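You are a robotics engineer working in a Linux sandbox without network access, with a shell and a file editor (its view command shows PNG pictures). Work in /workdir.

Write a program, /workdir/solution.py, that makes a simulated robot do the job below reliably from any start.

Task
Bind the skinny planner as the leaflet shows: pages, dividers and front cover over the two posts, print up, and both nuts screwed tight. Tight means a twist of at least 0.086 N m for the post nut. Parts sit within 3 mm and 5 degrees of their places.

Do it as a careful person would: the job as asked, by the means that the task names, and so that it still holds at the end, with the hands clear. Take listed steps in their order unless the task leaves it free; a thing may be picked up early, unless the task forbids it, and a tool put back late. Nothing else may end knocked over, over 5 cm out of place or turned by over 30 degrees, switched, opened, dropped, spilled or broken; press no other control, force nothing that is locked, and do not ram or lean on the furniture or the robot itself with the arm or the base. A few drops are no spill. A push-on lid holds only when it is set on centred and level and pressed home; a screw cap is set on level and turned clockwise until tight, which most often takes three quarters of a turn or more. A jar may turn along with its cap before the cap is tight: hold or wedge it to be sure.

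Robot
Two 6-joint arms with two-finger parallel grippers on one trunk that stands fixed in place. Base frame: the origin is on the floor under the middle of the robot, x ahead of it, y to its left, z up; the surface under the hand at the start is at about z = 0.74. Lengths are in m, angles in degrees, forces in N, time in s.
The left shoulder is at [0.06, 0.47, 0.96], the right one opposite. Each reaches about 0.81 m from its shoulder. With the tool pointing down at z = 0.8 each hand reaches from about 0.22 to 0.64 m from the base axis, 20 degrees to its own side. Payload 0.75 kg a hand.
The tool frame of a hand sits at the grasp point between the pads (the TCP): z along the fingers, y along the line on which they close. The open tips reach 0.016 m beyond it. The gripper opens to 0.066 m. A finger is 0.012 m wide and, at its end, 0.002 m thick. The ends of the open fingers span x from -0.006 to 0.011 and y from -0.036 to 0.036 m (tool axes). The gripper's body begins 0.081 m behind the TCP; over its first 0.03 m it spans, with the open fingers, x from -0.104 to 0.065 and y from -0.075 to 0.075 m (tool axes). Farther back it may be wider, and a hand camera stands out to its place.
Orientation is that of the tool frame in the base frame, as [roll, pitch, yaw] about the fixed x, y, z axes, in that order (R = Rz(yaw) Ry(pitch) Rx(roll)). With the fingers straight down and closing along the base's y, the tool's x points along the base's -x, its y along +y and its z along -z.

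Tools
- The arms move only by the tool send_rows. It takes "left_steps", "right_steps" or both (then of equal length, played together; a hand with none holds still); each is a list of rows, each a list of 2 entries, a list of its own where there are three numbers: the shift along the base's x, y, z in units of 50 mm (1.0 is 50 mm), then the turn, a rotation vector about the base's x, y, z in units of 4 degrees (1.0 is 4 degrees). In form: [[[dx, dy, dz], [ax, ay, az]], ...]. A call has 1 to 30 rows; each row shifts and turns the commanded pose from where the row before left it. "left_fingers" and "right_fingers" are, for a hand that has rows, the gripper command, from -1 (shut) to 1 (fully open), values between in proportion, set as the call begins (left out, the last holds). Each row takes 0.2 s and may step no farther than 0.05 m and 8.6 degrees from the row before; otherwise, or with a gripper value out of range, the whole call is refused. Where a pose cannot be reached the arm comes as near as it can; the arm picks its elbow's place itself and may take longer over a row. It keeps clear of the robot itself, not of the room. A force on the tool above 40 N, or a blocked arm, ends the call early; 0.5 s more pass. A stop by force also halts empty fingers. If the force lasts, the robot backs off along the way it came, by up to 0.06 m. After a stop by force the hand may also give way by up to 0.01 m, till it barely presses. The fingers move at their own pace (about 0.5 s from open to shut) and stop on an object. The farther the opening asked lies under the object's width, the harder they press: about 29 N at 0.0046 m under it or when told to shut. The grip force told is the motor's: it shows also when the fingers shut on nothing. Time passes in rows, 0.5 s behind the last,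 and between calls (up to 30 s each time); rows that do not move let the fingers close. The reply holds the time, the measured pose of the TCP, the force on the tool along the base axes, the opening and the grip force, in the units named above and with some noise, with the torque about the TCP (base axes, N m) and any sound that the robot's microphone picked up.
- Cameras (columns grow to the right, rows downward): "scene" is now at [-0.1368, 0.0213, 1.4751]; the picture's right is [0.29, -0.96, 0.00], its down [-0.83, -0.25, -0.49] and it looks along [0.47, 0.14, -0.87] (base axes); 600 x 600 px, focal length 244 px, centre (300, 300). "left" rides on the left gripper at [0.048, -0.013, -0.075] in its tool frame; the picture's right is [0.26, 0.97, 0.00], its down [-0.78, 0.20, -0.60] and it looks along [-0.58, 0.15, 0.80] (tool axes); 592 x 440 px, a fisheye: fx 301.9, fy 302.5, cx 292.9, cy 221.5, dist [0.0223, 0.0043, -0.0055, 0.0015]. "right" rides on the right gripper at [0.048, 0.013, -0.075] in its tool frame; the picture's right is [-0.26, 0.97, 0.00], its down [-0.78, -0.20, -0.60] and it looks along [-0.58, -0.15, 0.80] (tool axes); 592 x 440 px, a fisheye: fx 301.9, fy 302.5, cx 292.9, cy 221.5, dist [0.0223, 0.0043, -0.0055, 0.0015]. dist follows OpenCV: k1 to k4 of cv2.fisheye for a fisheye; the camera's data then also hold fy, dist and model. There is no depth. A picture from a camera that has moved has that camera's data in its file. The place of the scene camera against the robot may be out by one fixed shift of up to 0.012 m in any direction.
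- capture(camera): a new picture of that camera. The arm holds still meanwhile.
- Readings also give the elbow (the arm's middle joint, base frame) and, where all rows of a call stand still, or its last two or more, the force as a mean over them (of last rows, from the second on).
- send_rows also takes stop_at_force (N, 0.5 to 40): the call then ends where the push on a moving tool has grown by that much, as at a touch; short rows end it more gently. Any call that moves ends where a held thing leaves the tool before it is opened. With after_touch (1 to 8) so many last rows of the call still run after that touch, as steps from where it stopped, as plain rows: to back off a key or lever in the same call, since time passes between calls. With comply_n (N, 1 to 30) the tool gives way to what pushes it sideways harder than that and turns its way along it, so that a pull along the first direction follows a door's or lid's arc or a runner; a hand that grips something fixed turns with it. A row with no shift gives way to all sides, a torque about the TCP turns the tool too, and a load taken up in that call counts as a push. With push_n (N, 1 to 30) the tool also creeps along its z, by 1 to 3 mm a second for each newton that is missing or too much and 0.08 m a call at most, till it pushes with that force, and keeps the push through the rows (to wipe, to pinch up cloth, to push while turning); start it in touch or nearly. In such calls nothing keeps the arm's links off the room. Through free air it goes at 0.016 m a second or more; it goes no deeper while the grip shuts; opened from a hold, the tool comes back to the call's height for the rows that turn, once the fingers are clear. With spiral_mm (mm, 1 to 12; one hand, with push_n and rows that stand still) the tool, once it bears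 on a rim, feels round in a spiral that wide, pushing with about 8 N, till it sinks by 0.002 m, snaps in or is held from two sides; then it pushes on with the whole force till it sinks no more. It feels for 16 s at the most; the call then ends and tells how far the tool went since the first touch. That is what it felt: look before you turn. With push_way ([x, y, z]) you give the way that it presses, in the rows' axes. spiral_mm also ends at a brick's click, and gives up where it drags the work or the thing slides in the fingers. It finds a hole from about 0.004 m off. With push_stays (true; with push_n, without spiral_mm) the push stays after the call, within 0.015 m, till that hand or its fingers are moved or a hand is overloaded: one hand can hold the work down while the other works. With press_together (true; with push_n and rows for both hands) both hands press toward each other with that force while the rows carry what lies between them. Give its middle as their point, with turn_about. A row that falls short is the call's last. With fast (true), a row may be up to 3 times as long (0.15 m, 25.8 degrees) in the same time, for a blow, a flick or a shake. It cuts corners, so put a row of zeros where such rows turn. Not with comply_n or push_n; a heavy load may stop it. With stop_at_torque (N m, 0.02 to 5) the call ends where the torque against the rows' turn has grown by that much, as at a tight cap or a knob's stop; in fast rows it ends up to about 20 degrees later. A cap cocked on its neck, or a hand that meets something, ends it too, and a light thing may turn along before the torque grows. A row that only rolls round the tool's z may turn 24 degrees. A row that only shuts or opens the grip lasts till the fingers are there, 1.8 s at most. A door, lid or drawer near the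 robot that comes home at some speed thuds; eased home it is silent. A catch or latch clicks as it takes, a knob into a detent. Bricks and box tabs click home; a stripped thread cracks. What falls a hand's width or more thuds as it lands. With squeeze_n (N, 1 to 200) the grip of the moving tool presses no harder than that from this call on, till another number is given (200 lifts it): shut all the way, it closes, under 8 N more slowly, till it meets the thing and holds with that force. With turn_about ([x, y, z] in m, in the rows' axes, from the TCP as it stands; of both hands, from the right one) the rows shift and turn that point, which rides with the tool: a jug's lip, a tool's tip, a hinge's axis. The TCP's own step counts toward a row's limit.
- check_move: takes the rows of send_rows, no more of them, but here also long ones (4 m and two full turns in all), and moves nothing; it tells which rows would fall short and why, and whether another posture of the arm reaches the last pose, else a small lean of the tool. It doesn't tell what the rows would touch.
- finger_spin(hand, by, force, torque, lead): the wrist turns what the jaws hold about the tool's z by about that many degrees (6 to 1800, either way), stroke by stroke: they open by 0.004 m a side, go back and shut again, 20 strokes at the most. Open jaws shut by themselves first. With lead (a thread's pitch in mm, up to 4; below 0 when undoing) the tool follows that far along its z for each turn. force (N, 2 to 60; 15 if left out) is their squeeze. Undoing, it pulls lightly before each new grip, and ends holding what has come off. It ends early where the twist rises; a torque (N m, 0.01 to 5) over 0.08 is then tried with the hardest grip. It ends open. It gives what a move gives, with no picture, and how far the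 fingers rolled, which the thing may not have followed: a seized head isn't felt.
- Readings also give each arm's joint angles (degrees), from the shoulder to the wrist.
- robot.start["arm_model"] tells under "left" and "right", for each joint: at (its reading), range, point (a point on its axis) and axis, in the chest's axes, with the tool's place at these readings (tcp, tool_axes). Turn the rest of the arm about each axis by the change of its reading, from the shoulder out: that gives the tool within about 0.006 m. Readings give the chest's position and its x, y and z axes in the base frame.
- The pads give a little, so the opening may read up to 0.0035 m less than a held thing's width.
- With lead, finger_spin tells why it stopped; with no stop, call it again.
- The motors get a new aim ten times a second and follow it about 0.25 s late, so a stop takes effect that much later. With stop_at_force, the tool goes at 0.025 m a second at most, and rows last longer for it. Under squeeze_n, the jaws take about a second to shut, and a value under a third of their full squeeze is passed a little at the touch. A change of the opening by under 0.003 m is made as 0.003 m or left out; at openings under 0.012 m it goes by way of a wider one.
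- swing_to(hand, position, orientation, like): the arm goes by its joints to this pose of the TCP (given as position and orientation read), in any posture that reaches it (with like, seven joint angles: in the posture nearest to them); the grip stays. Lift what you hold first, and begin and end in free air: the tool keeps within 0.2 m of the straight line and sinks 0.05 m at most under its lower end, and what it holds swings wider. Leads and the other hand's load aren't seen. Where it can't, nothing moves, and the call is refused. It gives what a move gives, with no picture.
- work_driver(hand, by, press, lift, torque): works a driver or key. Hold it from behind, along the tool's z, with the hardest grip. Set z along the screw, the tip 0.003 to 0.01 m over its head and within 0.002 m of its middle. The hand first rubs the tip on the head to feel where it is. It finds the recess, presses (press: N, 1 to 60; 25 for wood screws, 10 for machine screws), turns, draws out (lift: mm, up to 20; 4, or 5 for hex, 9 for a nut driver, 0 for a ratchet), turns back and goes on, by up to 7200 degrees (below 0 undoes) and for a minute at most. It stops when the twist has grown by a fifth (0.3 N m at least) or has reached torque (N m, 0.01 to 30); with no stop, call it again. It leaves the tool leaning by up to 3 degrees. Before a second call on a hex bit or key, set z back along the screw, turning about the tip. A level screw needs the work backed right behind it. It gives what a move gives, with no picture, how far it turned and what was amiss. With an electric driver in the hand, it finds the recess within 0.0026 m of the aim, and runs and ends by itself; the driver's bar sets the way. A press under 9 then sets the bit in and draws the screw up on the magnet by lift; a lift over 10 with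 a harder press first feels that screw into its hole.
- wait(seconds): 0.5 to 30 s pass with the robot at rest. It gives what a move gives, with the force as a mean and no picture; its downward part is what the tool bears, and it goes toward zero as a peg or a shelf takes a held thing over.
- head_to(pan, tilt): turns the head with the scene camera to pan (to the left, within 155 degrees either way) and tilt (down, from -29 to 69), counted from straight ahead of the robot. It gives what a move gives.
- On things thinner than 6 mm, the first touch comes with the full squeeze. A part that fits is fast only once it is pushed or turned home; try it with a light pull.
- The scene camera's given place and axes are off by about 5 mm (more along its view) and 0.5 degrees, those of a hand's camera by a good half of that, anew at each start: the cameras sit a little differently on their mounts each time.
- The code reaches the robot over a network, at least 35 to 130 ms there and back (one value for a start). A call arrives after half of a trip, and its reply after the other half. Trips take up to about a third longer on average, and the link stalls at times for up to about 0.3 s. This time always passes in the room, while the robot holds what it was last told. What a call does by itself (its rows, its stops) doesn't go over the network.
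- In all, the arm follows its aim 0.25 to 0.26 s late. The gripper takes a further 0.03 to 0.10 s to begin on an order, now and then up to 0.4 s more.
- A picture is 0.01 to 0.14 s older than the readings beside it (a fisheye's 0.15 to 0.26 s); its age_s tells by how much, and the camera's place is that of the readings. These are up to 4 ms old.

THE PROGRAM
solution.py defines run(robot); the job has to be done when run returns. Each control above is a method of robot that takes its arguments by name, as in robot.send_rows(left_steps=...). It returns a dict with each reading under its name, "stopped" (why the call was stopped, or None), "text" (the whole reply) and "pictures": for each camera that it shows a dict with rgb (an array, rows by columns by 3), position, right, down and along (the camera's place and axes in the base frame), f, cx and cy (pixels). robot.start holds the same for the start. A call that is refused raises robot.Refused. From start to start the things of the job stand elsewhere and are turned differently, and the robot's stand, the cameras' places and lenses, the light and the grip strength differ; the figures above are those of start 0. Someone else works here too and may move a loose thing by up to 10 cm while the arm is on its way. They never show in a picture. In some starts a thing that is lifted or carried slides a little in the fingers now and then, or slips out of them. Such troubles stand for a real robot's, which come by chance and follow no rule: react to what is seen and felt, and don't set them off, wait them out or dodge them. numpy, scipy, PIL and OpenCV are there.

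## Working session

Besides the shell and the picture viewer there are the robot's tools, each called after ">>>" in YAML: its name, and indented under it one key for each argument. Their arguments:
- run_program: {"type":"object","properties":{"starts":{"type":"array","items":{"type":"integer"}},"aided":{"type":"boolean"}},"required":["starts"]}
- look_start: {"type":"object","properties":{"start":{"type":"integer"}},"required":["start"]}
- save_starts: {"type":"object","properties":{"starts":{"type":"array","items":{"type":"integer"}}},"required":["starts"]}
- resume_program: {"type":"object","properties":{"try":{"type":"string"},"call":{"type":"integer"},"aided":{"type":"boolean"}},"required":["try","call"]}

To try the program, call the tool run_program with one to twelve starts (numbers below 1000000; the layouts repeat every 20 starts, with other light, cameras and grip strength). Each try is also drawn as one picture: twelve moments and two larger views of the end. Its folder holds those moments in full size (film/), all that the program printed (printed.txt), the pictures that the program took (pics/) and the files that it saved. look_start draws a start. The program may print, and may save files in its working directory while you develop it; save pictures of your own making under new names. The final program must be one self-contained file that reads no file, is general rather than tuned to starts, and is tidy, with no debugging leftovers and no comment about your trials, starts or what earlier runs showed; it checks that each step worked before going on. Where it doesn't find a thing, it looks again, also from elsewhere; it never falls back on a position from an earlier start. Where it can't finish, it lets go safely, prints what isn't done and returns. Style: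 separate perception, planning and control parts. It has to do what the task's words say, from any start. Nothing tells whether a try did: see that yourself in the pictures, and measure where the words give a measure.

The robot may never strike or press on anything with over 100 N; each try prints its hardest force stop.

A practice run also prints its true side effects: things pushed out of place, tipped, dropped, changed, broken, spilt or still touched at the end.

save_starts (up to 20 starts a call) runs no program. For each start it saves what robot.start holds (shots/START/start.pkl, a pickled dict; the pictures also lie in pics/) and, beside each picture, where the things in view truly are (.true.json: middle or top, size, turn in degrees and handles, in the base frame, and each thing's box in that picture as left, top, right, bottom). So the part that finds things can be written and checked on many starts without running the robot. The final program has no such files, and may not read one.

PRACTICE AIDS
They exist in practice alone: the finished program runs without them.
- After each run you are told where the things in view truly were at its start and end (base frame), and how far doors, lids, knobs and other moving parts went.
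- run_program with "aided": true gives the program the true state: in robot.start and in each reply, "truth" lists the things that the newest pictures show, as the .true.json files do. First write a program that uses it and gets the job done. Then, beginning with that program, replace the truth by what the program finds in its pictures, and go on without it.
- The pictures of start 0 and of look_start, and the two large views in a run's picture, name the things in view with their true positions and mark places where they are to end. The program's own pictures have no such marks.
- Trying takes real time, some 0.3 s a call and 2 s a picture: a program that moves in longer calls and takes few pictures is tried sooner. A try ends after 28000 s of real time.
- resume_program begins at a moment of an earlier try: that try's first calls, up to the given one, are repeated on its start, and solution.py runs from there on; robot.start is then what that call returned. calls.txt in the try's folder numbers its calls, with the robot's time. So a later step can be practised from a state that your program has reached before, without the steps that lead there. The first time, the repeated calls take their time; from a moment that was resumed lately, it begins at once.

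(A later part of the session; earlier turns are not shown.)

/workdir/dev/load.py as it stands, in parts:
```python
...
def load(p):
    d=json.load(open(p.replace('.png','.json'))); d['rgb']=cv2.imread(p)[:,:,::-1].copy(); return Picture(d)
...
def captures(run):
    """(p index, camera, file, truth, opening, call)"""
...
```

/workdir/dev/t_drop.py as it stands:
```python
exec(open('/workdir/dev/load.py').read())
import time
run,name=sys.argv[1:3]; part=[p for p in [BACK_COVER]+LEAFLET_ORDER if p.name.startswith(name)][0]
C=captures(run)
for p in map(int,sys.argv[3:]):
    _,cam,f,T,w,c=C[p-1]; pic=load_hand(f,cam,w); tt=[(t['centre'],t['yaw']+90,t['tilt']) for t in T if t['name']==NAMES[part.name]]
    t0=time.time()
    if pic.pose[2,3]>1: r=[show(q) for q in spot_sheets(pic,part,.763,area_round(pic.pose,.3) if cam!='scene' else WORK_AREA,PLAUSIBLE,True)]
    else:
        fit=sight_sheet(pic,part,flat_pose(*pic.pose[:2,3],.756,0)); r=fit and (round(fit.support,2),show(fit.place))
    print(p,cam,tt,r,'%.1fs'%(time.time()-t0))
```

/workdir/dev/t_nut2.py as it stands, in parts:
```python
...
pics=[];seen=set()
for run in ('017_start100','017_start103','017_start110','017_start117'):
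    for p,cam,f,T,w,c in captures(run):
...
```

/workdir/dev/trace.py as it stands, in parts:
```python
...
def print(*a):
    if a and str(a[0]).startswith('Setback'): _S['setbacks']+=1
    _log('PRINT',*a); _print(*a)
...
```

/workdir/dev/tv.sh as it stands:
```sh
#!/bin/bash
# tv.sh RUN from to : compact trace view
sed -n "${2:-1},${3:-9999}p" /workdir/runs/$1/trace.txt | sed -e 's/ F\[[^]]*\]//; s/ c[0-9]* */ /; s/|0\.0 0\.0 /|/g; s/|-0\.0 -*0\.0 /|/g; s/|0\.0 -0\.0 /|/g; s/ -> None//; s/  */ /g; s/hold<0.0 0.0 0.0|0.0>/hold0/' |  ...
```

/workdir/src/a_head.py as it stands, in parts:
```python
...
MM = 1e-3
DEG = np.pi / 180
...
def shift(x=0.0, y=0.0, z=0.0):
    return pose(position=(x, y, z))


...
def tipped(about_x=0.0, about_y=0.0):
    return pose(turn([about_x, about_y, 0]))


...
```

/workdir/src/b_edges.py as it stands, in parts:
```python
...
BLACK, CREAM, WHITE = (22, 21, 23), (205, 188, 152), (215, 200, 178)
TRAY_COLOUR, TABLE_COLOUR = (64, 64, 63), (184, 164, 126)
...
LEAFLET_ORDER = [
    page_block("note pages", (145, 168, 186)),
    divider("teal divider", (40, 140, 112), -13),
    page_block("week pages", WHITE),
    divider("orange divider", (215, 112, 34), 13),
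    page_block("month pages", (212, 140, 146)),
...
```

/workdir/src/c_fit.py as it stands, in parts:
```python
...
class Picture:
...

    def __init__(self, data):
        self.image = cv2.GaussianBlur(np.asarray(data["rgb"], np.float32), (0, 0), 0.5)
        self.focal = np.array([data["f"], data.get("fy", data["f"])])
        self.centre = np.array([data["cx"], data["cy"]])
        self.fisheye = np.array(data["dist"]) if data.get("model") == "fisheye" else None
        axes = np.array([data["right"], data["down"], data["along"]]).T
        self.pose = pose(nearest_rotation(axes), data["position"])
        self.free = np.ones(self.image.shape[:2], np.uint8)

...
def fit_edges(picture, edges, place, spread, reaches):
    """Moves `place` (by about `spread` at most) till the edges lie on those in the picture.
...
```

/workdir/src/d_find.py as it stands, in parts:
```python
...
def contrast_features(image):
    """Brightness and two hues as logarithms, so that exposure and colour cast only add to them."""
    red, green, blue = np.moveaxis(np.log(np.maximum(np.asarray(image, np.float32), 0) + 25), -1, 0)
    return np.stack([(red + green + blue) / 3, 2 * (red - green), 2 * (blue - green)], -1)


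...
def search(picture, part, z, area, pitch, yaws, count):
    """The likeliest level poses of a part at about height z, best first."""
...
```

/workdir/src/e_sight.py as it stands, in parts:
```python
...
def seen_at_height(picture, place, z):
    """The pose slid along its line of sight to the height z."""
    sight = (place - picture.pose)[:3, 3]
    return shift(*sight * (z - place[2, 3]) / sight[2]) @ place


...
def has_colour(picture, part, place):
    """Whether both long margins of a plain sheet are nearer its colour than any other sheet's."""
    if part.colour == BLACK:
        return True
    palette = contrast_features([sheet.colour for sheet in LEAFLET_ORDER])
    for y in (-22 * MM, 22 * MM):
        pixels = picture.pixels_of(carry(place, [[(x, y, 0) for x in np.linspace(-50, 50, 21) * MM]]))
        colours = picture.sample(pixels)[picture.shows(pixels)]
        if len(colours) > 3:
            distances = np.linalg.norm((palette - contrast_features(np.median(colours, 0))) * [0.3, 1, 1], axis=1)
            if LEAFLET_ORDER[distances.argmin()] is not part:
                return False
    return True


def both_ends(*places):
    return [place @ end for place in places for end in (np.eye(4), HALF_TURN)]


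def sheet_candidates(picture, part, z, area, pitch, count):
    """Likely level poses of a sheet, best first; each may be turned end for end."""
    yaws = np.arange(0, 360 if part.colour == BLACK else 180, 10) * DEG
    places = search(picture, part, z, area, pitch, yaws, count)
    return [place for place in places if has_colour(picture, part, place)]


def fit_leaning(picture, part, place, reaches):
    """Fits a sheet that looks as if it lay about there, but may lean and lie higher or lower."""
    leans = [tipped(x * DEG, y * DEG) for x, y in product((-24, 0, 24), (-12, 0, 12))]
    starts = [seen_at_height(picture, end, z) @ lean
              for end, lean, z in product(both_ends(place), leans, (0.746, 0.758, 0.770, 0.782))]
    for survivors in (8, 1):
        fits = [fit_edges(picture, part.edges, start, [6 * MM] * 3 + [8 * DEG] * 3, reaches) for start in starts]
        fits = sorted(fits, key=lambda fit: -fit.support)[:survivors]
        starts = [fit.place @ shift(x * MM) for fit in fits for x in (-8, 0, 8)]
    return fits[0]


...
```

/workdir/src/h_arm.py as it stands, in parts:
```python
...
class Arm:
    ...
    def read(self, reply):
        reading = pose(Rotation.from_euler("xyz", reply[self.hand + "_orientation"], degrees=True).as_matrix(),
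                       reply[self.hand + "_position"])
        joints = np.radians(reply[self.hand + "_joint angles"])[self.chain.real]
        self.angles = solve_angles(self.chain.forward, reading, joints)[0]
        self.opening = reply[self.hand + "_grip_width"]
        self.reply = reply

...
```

View /workdir/m.png

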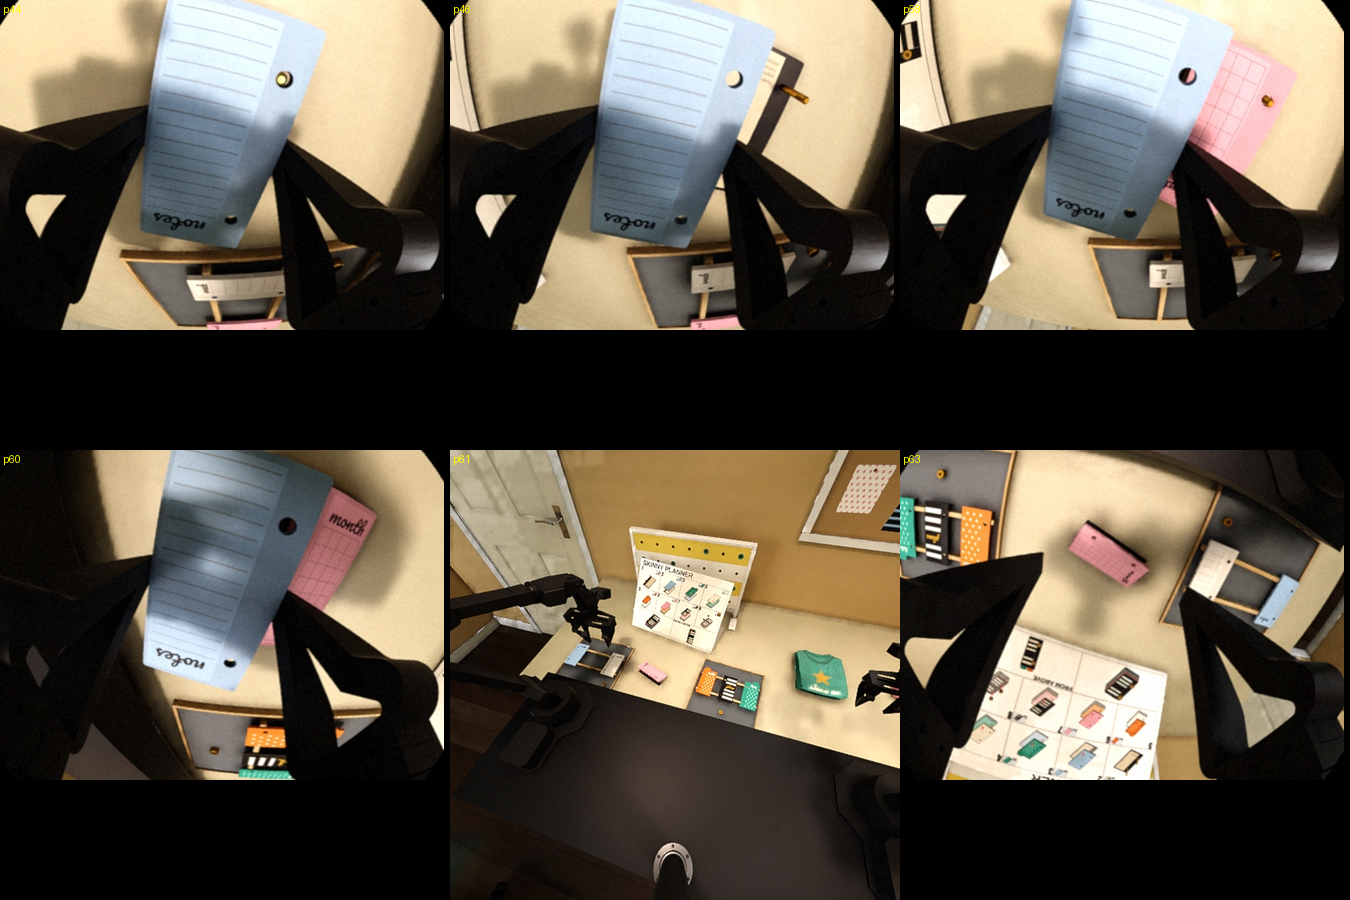

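```bash
cd /workdir && dev/tv.sh 017_start100 1 76 200 | grep -v "fit_mount\|measure" | cut -c1-190 | sed -n 10,60p; cat > /tmp/a.py <<'E'
exec(open('/workdir/dev/load.py').read())
last={}
for p,cam,f,T,w,c in captures('017_start100')[:60]:
    for t in T:
        k=t['name']; v=(t['centre'],t['yaw'],t['tilt'])
        if 'nut' in k: continue
        if k not in last or np.linalg.norm(np.subtract(last[k][0],v[0]))>.004: print(p,k,v)
        last[k]=v
E
python /tmp/a.py
```

```text
 32.8 p13 = sight_sheet back cover <350.3 252.0 743.0|69.8> -> fit 1.00 <350.1 252.4 742.7|0.1 -0.3 69.9> 
 32.8 p13 = calibrate -> left err [ 0. -0.2 0.2 -0. -2. -3.5 0. 0.6 -0.3 -0. -0.2 -0. ] mount [-0.2 -0.2 -0.2] miss 0.35 
 32.8 p13 > calibrate note pages
 32.8 p13 > find note pages
 35.9 p14 = spot_sheets note pages 0.763 [0.12, 0.62, -0.45, 0.85] 0.55 -> [<316.2 526.5 763.0|-1.7>] 
 39.0 p16 = spot_sheets note pages 0.763 [0.1162, 0.5162, 0.3265, 0.7265] 0.55 -> [<329.8 515.2 763.0|-1.8>] 
 42.2 p18 = sight_sheet note pages <329.8 515.2 763.0|-1.8> -> fit 1.00 <330.5 515.6 763.4|0.1 -0.0 -1.8> 
 42.2 p18 = find -> <330.1 515.4 763.0|-1.8> 
 43.8 p20 = sight_sheet note pages <330.1 515.4 763.0|-1.8> -> fit 1.00 <330.3 515.3 762.9|0.2 0.1 -1.8> 
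 47.9 p22 = sight_sheet note pages <330.3 515.3 763.0|-1.8> -> fit 1.00 <330.5 515.5 763.2|0.3 -0.0 -1.7> 
 54.0 p23 = sight_sheet note pages <331.2 515.6 763.0|-1.6> -> fit 1.00 <331.1 515.3 762.8|0.1 -0.3 -1.5> 
 58.1 p25 = sight_sheet note pages <330.4 515.5 763.0|-1.7> -> fit 1.00 <330.0 515.6 763.3|0.0 -0.1 -1.8> 
 58.1 p25 = calibrate -> left err [ 0. -0.1 0.3 -0. -2. -3.4 0. 0.8 0.3 0. -0.1 0. ] mount [ 0. -0.3 -0.1] miss 0.34 
 58.1 p25 > survey <330.3 515.5 763.0|-1.7>
 61.2 p27 = spot_sheets teal divider 0.761 [0.09026, 0.5703, 0.2755, 0.7555] 0.8 -> [] 
 61.2 p27 = spot_sheets week pages 0.763 [0.09026, 0.5703, 0.2755, 0.7555] 0.8 -> [<327.4 429.0 763.0|-1.7>] 
 61.2 p27 = spot_sheets orange divider 0.761 [0.09026, 0.5703, 0.2755, 0.7555] 0.8 -> [] 
 61.2 p27 = spot_sheets month pages 0.763 [0.09026, 0.5703, 0.2755, 0.7555] 0.8 -> [<331.9 601.4 763.0|-1.7>] 
 61.2 p27 = spot_sheets front cover 0.761 [0.09026, 0.5703, 0.2755, 0.7555] 0.8 -> [] 
 61.2 p27 = spot_tray [<330.3 515.5 763.0|-1.7>, <327.4 429.0 763.0|-1.7>, <331.9 601.4 763.0|-1.7>] -> <314.7 515.5 750.0|-1.7> 
 61.2 p27 = spot_nuts 0.756 [0.09026, 0.5703, 0.2755, 0.7555] -> [<287.1 465.1 756.0|0.0>, <290.7 555.1 756.0|0.0>] 
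 61.2 p27 > calibrate teal divider
 61.2 p27 > find teal divider
 66.0 p28 = spot_sheets teal divider 0.761 [0.12, 0.62, -0.45, 0.85] 0.55 -> [<312.8 -134.5 761.0|-4.0>, <352.8 -137.6 761.0|-4.5>] 
 70.2 p30 = spot_sheets teal divider 0.761 [0.1128, 0.5128, -0.3345, 0.06551] 0.55 -> [<344.0 -146.4 761.0|-4.9>] 
 73.4 p31 = sight_sheet teal divider <344.0 -146.4 761.0|-4.9> -> fit 1.00 <339.6 -142.2 760.5|-1.6 -0.4 -4.3> 
 73.4 p31 = find -> <339.6 -142.2 761.0|-4.3> 
 75.0 p32 = sight_sheet teal divider <339.6 -142.2 761.0|-4.3> -> fit 1.00 <339.8 -142.2 760.8|-1.6 -0.5 -4.3> 
 79.1 p33 = sight_sheet teal divider <338.0 -134.6 761.0|-5.2> -> fit 1.00 <338.1 -134.5 760.6|-0.0 -0.1 -5.2> 
 85.7 p35 = sight_sheet teal divider <337.0 -135.6 761.0|-5.2> 
 90.2 p36 = sight_sheet teal divider <337.0 -135.6 761.0|-5.2> -> fit 1.00 <337.0 -135.0 761.0|-0.1 0.0 -5.3> 
 90.2 p36 = calibrate -> right err [-0. -0. 0.2 1.5 -0.9 -0.9 0. 0.4 -0. -0. 0. 0. ] mount [0.3 0.2 0.2] miss 0.10 
 90.2 p36 > survey <337.6 -135.3 761.0|-4.2>
 93.2 p38 = spot_sheets orange divider 0.761 [0.09758, 0.5776, -0.3753, 0.1047] 0.8 -> [<349.9 38.9 761.0|-4.0>] 
 93.2 p38 = spot_sheets front cover 0.761 [0.09758, 0.5776, -0.3753, 0.1047] 0.8 -> [<343.2 -47.6 761.0|-4.2>] 
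 93.2 p38 = spot_tray [<337.6 -135.3 761.0|-4.2>, <349.9 38.9 761.0|-4.0>, <343.2 -47.6 761.0|-4.2>] -> <327.7 -45.9 750.0|-4.1> 
 93.2 p38 = spot_nuts 0.756 [0.09758, 0.5776, -0.3753, 0.1047] -> [<298.0 17.1 756.0|0.0>, <239.2 -42.9 756.0|0.0>, <341.2 13.5 756.0|0.0>, <361.6 12.3 756.0|0.0>, <302.8 65.1 756.0|0.0>, <3
 93.2 p38 > bind_sheet note pages
 98.0 p38 = choose_leg note pages <330.3 515.5 763.0|-1.7> <348.0 253.4 780.0|70.0> -> leg 0.2 left hold0 <330.3 515.5 763.0|-1.7>-><348.0 253.4 780.0|70.0> last 
 100.7 p40 = sight_sheet note pages <330.3 515.5 763.0|-1.7> -> fit 1.00 <330.2 515.5 763.0|0.1 0.1 -1.7> 
 100.7 p40 = note_if_bound note pages <330.2 515.4 763.0|-1.7> -> False 
 108.3 p40 = pick note pages leg 0.2 left hold0 <330.2 515.4 763.0|-1.7>-><348.0 253.4 780.0|70.0> last toolT<330.1 515.2 814.6|-0.1 -0.3 -2.3> w55.2 gripT<-1.7 0.0 5.2|0.0> 
 108.3 p40 > thread_sheet 
 112.9 p42 = sight_held note pages <396.8 234.8 797.5|0.9 -0.4 69.4> -> fit 0.96 <396.8 234.5 797.9|1.1 -0.5 70.1> 
 112.9 p42 = look_with_load -> . toolT<396.2 233.1 802.6|0.9 -0.4 69.4> w55.2 gripT<-1.5 0.1 4.8|-0.2 0.2 -0.6> 
 112.9 p42 = sight_sheet back cover <348.0 253.4 743.0|70.0> -> fit 0.55 <347.5 254.0 743.8|-2.4 0.4 70.3> 
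1 back cover ([0.342, 0.254, 0.757], -20.0, 0)
1 note page block ([0.324, 0.515, 0.76], -92.0, 0)
1 teal tab divider ([0.344, -0.141, 0.759], -95.0, 0)
1 week page block ([0.322, 0.429, 0.76], -92.0, 0)
1 orange tab divider ([0.358, 0.031, 0.759], -95.0, 0)
1 month page block ([0.327, 0.601, 0.76], -92.0, 0)
1 striped front cover ([0.345, -0.054, 0.759], -95.0, 0)
1 cover tray ([0.33, -0.053, 0.749], -95.0, 0)
1 planner leaflet ([0.645, 0.236, 0.873], -100.0, 0)
1 page tray ([0.309, 0.516, 0.749], -92.0, 0)
1 folded teal t-shirt ([0.53, -0.404, 0.771], -89.0, 0)
1 folded teal t-shirt ([0.54, -0.4, 0.75], -91.0, 0)
2 folded teal t-shirt ([0.53, -0.404, 0.771], -89.0, 0)
2 folded teal t-shirt ([0.54, -0.4, 0.75], -91.0, 0)
3 folded teal t-shirt ([0.53, -0.404, 0.771], -89.0, 0)
3 folded teal t-shirt ([0.54, -0.4, 0.75], -91.0, 0)
4 folded teal t-shirt ([0.53, -0.404, 0.771], -89.0, 0)
4 folded teal t-shirt ([0.54, -0.4, 0.75], -91.0, 0)
5 folded teal t-shirt ([0.53, -0.404, 0.771], -89.0, 0)
5 folded teal t-shirt ([0.54, -0.4, 0.75], -91.0, 0)
6 folded teal t-shirt ([0.53, -0.404, 0.771], -89.0, 0)
6 folded teal t-shirt ([0.54, -0.4, 0.75], -91.0, 0)
7 folded teal t-shirt ([0.53, -0.404, 0.771], -89.0, 0)
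7 folded teal t-shirt ([0.54, -0.4, 0.75], -91.0, 0)
8 folded teal t-shirt ([0.53, -0.404, 0.771], -89.0, 0)
8 folded teal t-shirt ([0.54, -0.4, 0.75], -91.0, 0)
9 folded teal t-shirt ([0.53, -0.404, 0.771], -89.0, 0)
9 folded teal t-shirt ([0.54, -0.4, 0.75], -91.0, 0)
10 folded teal t-shirt ([0.53, -0.404, 0.771], -89.0, 0)
10 folded teal t-shirt ([0.54, -0.4, 0.75], -91.0, 0)
11 folded teal t-shirt ([0.53, -0.404, 0.771], -89.0, 0)
11 folded teal t-shirt ([0.54, -0.4, 0.75], -91.0, 0)
12 folded teal t-shirt ([0.53, -0.404, 0.771], -89.0, 0)
12 folded teal t-shirt ([0.54, -0.4, 0.75], -91.0, 0)
13 folded teal t-shirt ([0.53, -0.404, 0.771], -89.0, 0)
13 folded teal t-shirt ([0.54, -0.4, 0.75], -91.0, 0)
14 folded teal t-shirt ([0.53, -0.404, 0.771], -89.0, 0)
14 folded teal t-shirt ([0.54, -0.4, 0.75], -91.0, 0)
15 folded teal t-shirt ([0.53, -0.404, 0.771], -89.0, 0)
15 folded teal t-shirt ([0.54, -0.4, 0.75], -91.0, 0)
16 folded teal t-shirt ([0.53, -0.404, 0.771], -89.0, 0)
16 folded teal t-shirt ([0.54, -0.4, 0.75], -91.0, 0)
17 folded teal t-shirt ([0.53, -0.404, 0.771], -89.0, 0)
17 folded teal t-shirt ([0.54, -0.4, 0.75], -91.0, 0)
18 folded teal t-shirt ([0.53, -0.404, 0.771], -89.0, 0)
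18 folded teal t-shirt ([0.54, -0.4, 0.75], -91.0, 0)
19 folded teal t-shirt ([0.53, -0.404, 0.771], -89.0, 0)
19 folded teal t-shirt ([0.54, -0.4, 0.75], -91.0, 0)
20 folded teal t-shirt ([0.53, -0.404, 0.771], -89.0, 0)
20 folded teal t-shirt ([0.54, -0.4, 0.75], -91.0, 0)
21 folded teal t-shirt ([0.53, -0.404, 0.771], -89.0, 0)
21 folded teal t-shirt ([0.54, -0.4, 0.75], -91.0, 0)
22 folded teal t-shirt ([0.53, -0.404, 0.771], -89.0, 0)
22 folded teal t-shirt ([0.54, -0.4, 0.75], -91.0, 0)
23 folded teal t-shirt ([0.53, -0.404, 0.771], -89.0, 0)
23 folded teal t-shirt ([0.54, -0.4, 0.75], -91.0, 0)
24 folded teal t-shirt ([0.53, -0.404, 0.771], -89.0, 0)
24 folded teal t-shirt ([0.54, -0.4, 0.75], -91.0, 0)
25 folded teal t-shirt ([0.53, -0.404, 0.771], -89.0, 0)
25 folded teal t-shirt ([0.54, -0.4, 0.75], -91.0, 0)
26 folded teal t-shirt ([0.53, -0.404, 0.771], -89.0, 0)
26 folded teal t-shirt ([0.54, -0.4, 0.75], -91.0, 0)
27 folded teal t-shirt ([0.53, -0.404, 0.771], -89.0, 0)
27 folded teal t-shirt ([0.54, -0.4, 0.75], -91.0, 0)
28 folded teal t-shirt ([0.53, -0.404, 0.771], -89.0, 0)
28 folded teal t-shirt ([0.54, -0.4, 0.75], -91.0, 0)
31 folded teal t-shirt ([0.53, -0.404, 0.771], -89.0, 0)
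31 folded teal t-shirt ([0.54, -0.4, 0.75], -91.0, 0)
32 folded teal t-shirt ([0.53, -0.404, 0.771], -89.0, 0)
32 folded teal t-shirt ([0.54, -0.4, 0.75], -91.0, 0)
33 folded teal t-shirt ([0.53, -0.404, 0.771], -89.0, 0)
33 folded teal t-shirt ([0.54, -0.4, 0.75], -91.0, 0)
34 folded teal t-shirt ([0.53, -0.404, 0.771], -89.0, 0)
34 folded teal t-shirt ([0.54, -0.4, 0.75], -91.0, 0)
35 folded teal t-shirt ([0.53, -0.404, 0.771], -89.0, 0)
35 folded teal t-shirt ([0.54, -0.4, 0.75], -91.0, 0)
36 folded teal t-shirt ([0.53, -0.404, 0.771], -89.0, 0)
36 folded teal t-shirt ([0.54, -0.4, 0.75], -91.0, 0)
39 folded teal t-shirt ([0.53, -0.404, 0.771], -89.0, 0)
39 folded teal t-shirt ([0.54, -0.4, 0.75], -91.0, 0)
40 folded teal t-shirt ([0.53, -0.404, 0.771], -89.0, 0)
40 folded teal t-shirt ([0.54, -0.4, 0.75], -91.0, 0)
41 note page block ([0.391, 0.235, 0.795], -20.0, 1)
41 folded teal t-shirt ([0.53, -0.404, 0.771], -89.0, 0)
41 folded teal t-shirt ([0.54, -0.4, 0.75], -91.0, 0)
42 folded teal t-shirt ([0.53, -0.404, 0.771], -89.0, 0)
42 folded teal t-shirt ([0.54, -0.4, 0.75], -91.0, 0)
43 note page block ([0.339, 0.255, 0.775], -19.0, 4)
43 folded teal t-shirt ([0.53, -0.404, 0.771], -89.0, 0)
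43 folded teal t-shirt ([0.54, -0.4, 0.75], -91.0, 0)
44 folded teal t-shirt ([0.53, -0.404, 0.771], -89.0, 0)
44 folded teal t-shirt ([0.54, -0.4, 0.75], -91.0, 0)
45 note page block ([0.391, 0.237, 0.803], -20.0, 1)
45 folded teal t-shirt ([0.53, -0.404, 0.771], -89.0, 0)
45 folded teal t-shirt ([0.54, -0.4, 0.75], -91.0, 0)
46 folded teal t-shirt ([0.53, -0.404, 0.771], -89.0, 0)
46 folded teal t-shirt ([0.54, -0.4, 0.75], -91.0, 0)
47 note page block ([0.327, 0.603, 0.765], -91.0, 0)
47 month page block ([0.328, 0.607, 0.76], -91.0, 0)
47 folded teal t-shirt ([0.53, -0.404, 0.771], -89.0, 0)
47 folded teal t-shirt ([0.54, -0.4, 0.75], -91.0, 0)
48 folded teal t-shirt ([0.53, -0.404, 0.771], -89.0, 0)
48 folded teal t-shirt ([0.54, -0.4, 0.75], -91.0, 0)
49 folded teal t-shirt ([0.53, -0.404, 0.771], -89.0, 0)
49 folded teal t-shirt ([0.54, -0.4, 0.75], -91.0, 0)
50 folded teal t-shirt ([0.53, -0.404, 0.771], -89.0, 0)
50 folded teal t-shirt ([0.54, -0.4, 0.75], -91.0, 0)
51 folded teal t-shirt ([0.53, -0.404, 0.771], -89.0, 0)
51 folded teal t-shirt ([0.54, -0.4, 0.75], -91.0, 0)
52 folded teal t-shirt ([0.53, -0.404, 0.771], -89.0, 0)
52 folded teal t-shirt ([0.54, -0.4, 0.75], -91.0, 0)
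53 folded teal t-shirt ([0.53, -0.404, 0.771], -89.0, 0)
53 folded teal t-shirt ([0.54, -0.4, 0.75], -91.0, 0)
54 note page block ([0.388, 0.234, 0.789], -22.0, 1)
54 month page block ([0.388, 0.235, 0.784], -21.0, 1)
54 folded teal t-shirt ([0.53, -0.404, 0.771], -89.0, 0)
54 folded teal t-shirt ([0.54, -0.4, 0.75], -91.0, 0)
55 note page block ([0.338, 0.255, 0.779], -21.0, 8)
55 month page block ([0.339, 0.256, 0.774], -21.0, 9)
55 folded teal t-shirt ([0.53, -0.404, 0.771], -89.0, 0)
55 folded teal t-shirt ([0.54, -0.4, 0.75], -91.0, 0)
56 folded teal t-shirt ([0.53, -0.404, 0.771], -89.0, 0)
56 folded teal t-shirt ([0.54, -0.4, 0.75], -91.0, 0)
57 note page block ([0.39, 0.235, 0.802], -22.0, 2)
57 month page block ([0.336, 0.257, 0.763], -21.0, 21)
57 folded teal t-shirt ([0.53, -0.404, 0.771], -89.0, 0)
57 folded teal t-shirt ([0.54, -0.4, 0.75], -91.0, 0)
58 folded teal t-shirt ([0.53, -0.404, 0.771], -89.0, 0)
58 folded teal t-shirt ([0.54, -0.4, 0.75], -91.0, 0)
59 note page block ([0.285, 0.275, 0.812], 160.0, 0)
59 folded teal t-shirt ([0.53, -0.404, 0.771], -89.0, 0)
59 folded teal t-shirt ([0.54, -0.4, 0.75], -91.0, 0)
60 folded teal t-shirt ([0.53, -0.404, 0.771], -89.0, 0)
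60 folded teal t-shirt ([0.54, -0.4, 0.75], -91.0, 0)
```

```bash
cd /workdir && python - <<'E'
import re
def sub(f,a,b,n=1):
    s=open(f).read(); assert s.count(a)>=1,(f,a); 
    if n==1: assert s.count(a)==1,(f,a,s.count(a))
    open(f,'w').write(s.replace(a,b))
# ---- perception
sub('src/c_fit.py','''    def __init__(self, data):
        self.image = cv2.GaussianBlur(np.asarray(data["rgb"], np.float32), (0, 0), 0.5)''','''    def __init__(self, data, gains=1.0):
        self.image = cv2.GaussianBlur(np.float32(np.asarray(data["rgb"]) * gains), (0, 0), 0.5)''')
sub('src/e_sight.py','''    """Whether both long margins of a plain sheet are nearer its colour than any other sheet's."""
    if part.colour == BLACK:
        return True
    palette = contrast_features([sheet.colour for sheet in LEAFLET_ORDER])
    for y in (-22 * MM, 22 * MM):''','''    """Whether both halves of a plain sheet are nearer its colour than another sheet's or the table's."""
    if part.colour == BLACK:
        return True
    rivals = [sheet.colour for sheet in LEAFLET_ORDER if sheet is not part]
    palette = contrast_features([part.colour, TABLE_COLOUR, *rivals])
    for y in (-17 * MM, 17 * MM):''')
sub('src/e_sight.py','''            if LEAFLET_ORDER[distances.argmin()] is not part:
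                return False''','''            if distances[0] > 1.3 * distances.min():
                return False''')
sub('src/e_sight.py','''    places = search(picture, part, z, area, pitch, yaws, count)
    return [place for place in places if has_colour(picture, part, place)]''','''    places = search(picture, part, z, area, pitch, yaws, 12)
    return [place for place in places if has_colour(picture, part, place)][:count]''')
sub('src/e_sight.py','''    leans = [tipped(x * DEG, y * DEG) for x, y in product((-24, 0, 24), (-12, 0, 12))]
    starts = [seen_at_height(picture, end, z) @ lean
              for end, lean, z in product(both_ends(place), leans, (0.746, 0.758, 0.770, 0.782))]
    for survivors in (8, 1):
        fits = [fit_edges(picture, part.edges, start, [6 * MM] * 3 + [8 * DEG] * 3, reaches) for start in starts]
        fits = sorted(fits, key=lambda fit: -fit.support)[:survivors]
        starts = [fit.place @ shift(x * MM) for fit in fits for x in (-8, 0, 8)]
    return fits[0]''','''    leans = [tipped(x * DEG, y * DEG) for x, y in product((-34, -17, 0, 17, 34), (-12, 0, 12))]
    starts = [seen_at_height(picture, place, z) @ lean for lean, z in product(leans, (0.746, 0.758, 0.770, 0.782))]
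    for survivors in (6, 1):
        fits = [fit_edges(picture, part.edges, start, [6 * MM] * 3 + [8 * DEG] * 3, reaches) for start in starts]
        fits = sorted(fits, key=lambda fit: -fit.support)[:survivors]
        starts = both_ends(*[fit.place @ shift(x * MM) for fit in fits for x in (-8, 0, 8)])
    return fits[0]''')
E
python dev/t_drop.py 017_start103 week 76 77 79 80 82 86 88; python dev/t_drop.py 017_start100 month 61 63 72
```

```text
76 left [([0.363, 0.208, 0.767], -36.0, 31)] (np.float64(0.78), '[326.9 217.4 782.6] [ 33.61  -0.47 145.52]') 3.0s
77 scene [([0.363, 0.208, 0.767], -36.0, 31)] [] 1.0s
79 left [([0.363, 0.208, 0.767], -36.0, 31)] ['[352. 200. 763.] [  0.    0.  -35.8]'] 1.2s
80 right [([0.363, 0.208, 0.767], -36.0, 31)] [] 0.5s
82 left [([0.363, 0.208, 0.767], -36.0, 31)] ['[364.9 183.9 763. ] [  0.     0.   -39.17]', '[378.4 456.5 763. ] [ 0.    0.   89.46]'] 1.9s
86 left [([0.363, 0.208, 0.767], -36.0, 31)] ['[339.5 205.1 763. ] [  0.     0.   145.52]'] 1.9s
88 left [([0.363, 0.208, 0.767], -36.0, 31)] ['[376.5 421.1 763. ] [ 0.    0.   89.09]'] 1.2s
61 scene [([0.336, 0.257, 0.763], 69.0, 21)] [] 1.0s
63 left [([0.336, 0.257, 0.763], 69.0, 21)] ['[333.5 269.5 763. ] [ 0.    0.   71.25]', '[334.8 293.  763. ] [   0.      0.   -108.65]', '[320.9 247.1 763. ] [   0.      0.   -108.73]'] 1.9s
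72 left [([0.336, 0.257, 0.763], 69.0, 21)] ['[331.1 260.6 763. ] [ 0.   0.  71.5]', '[333.8 282.  763. ] [   0.      0.   -108.47]'] 1.9s
```

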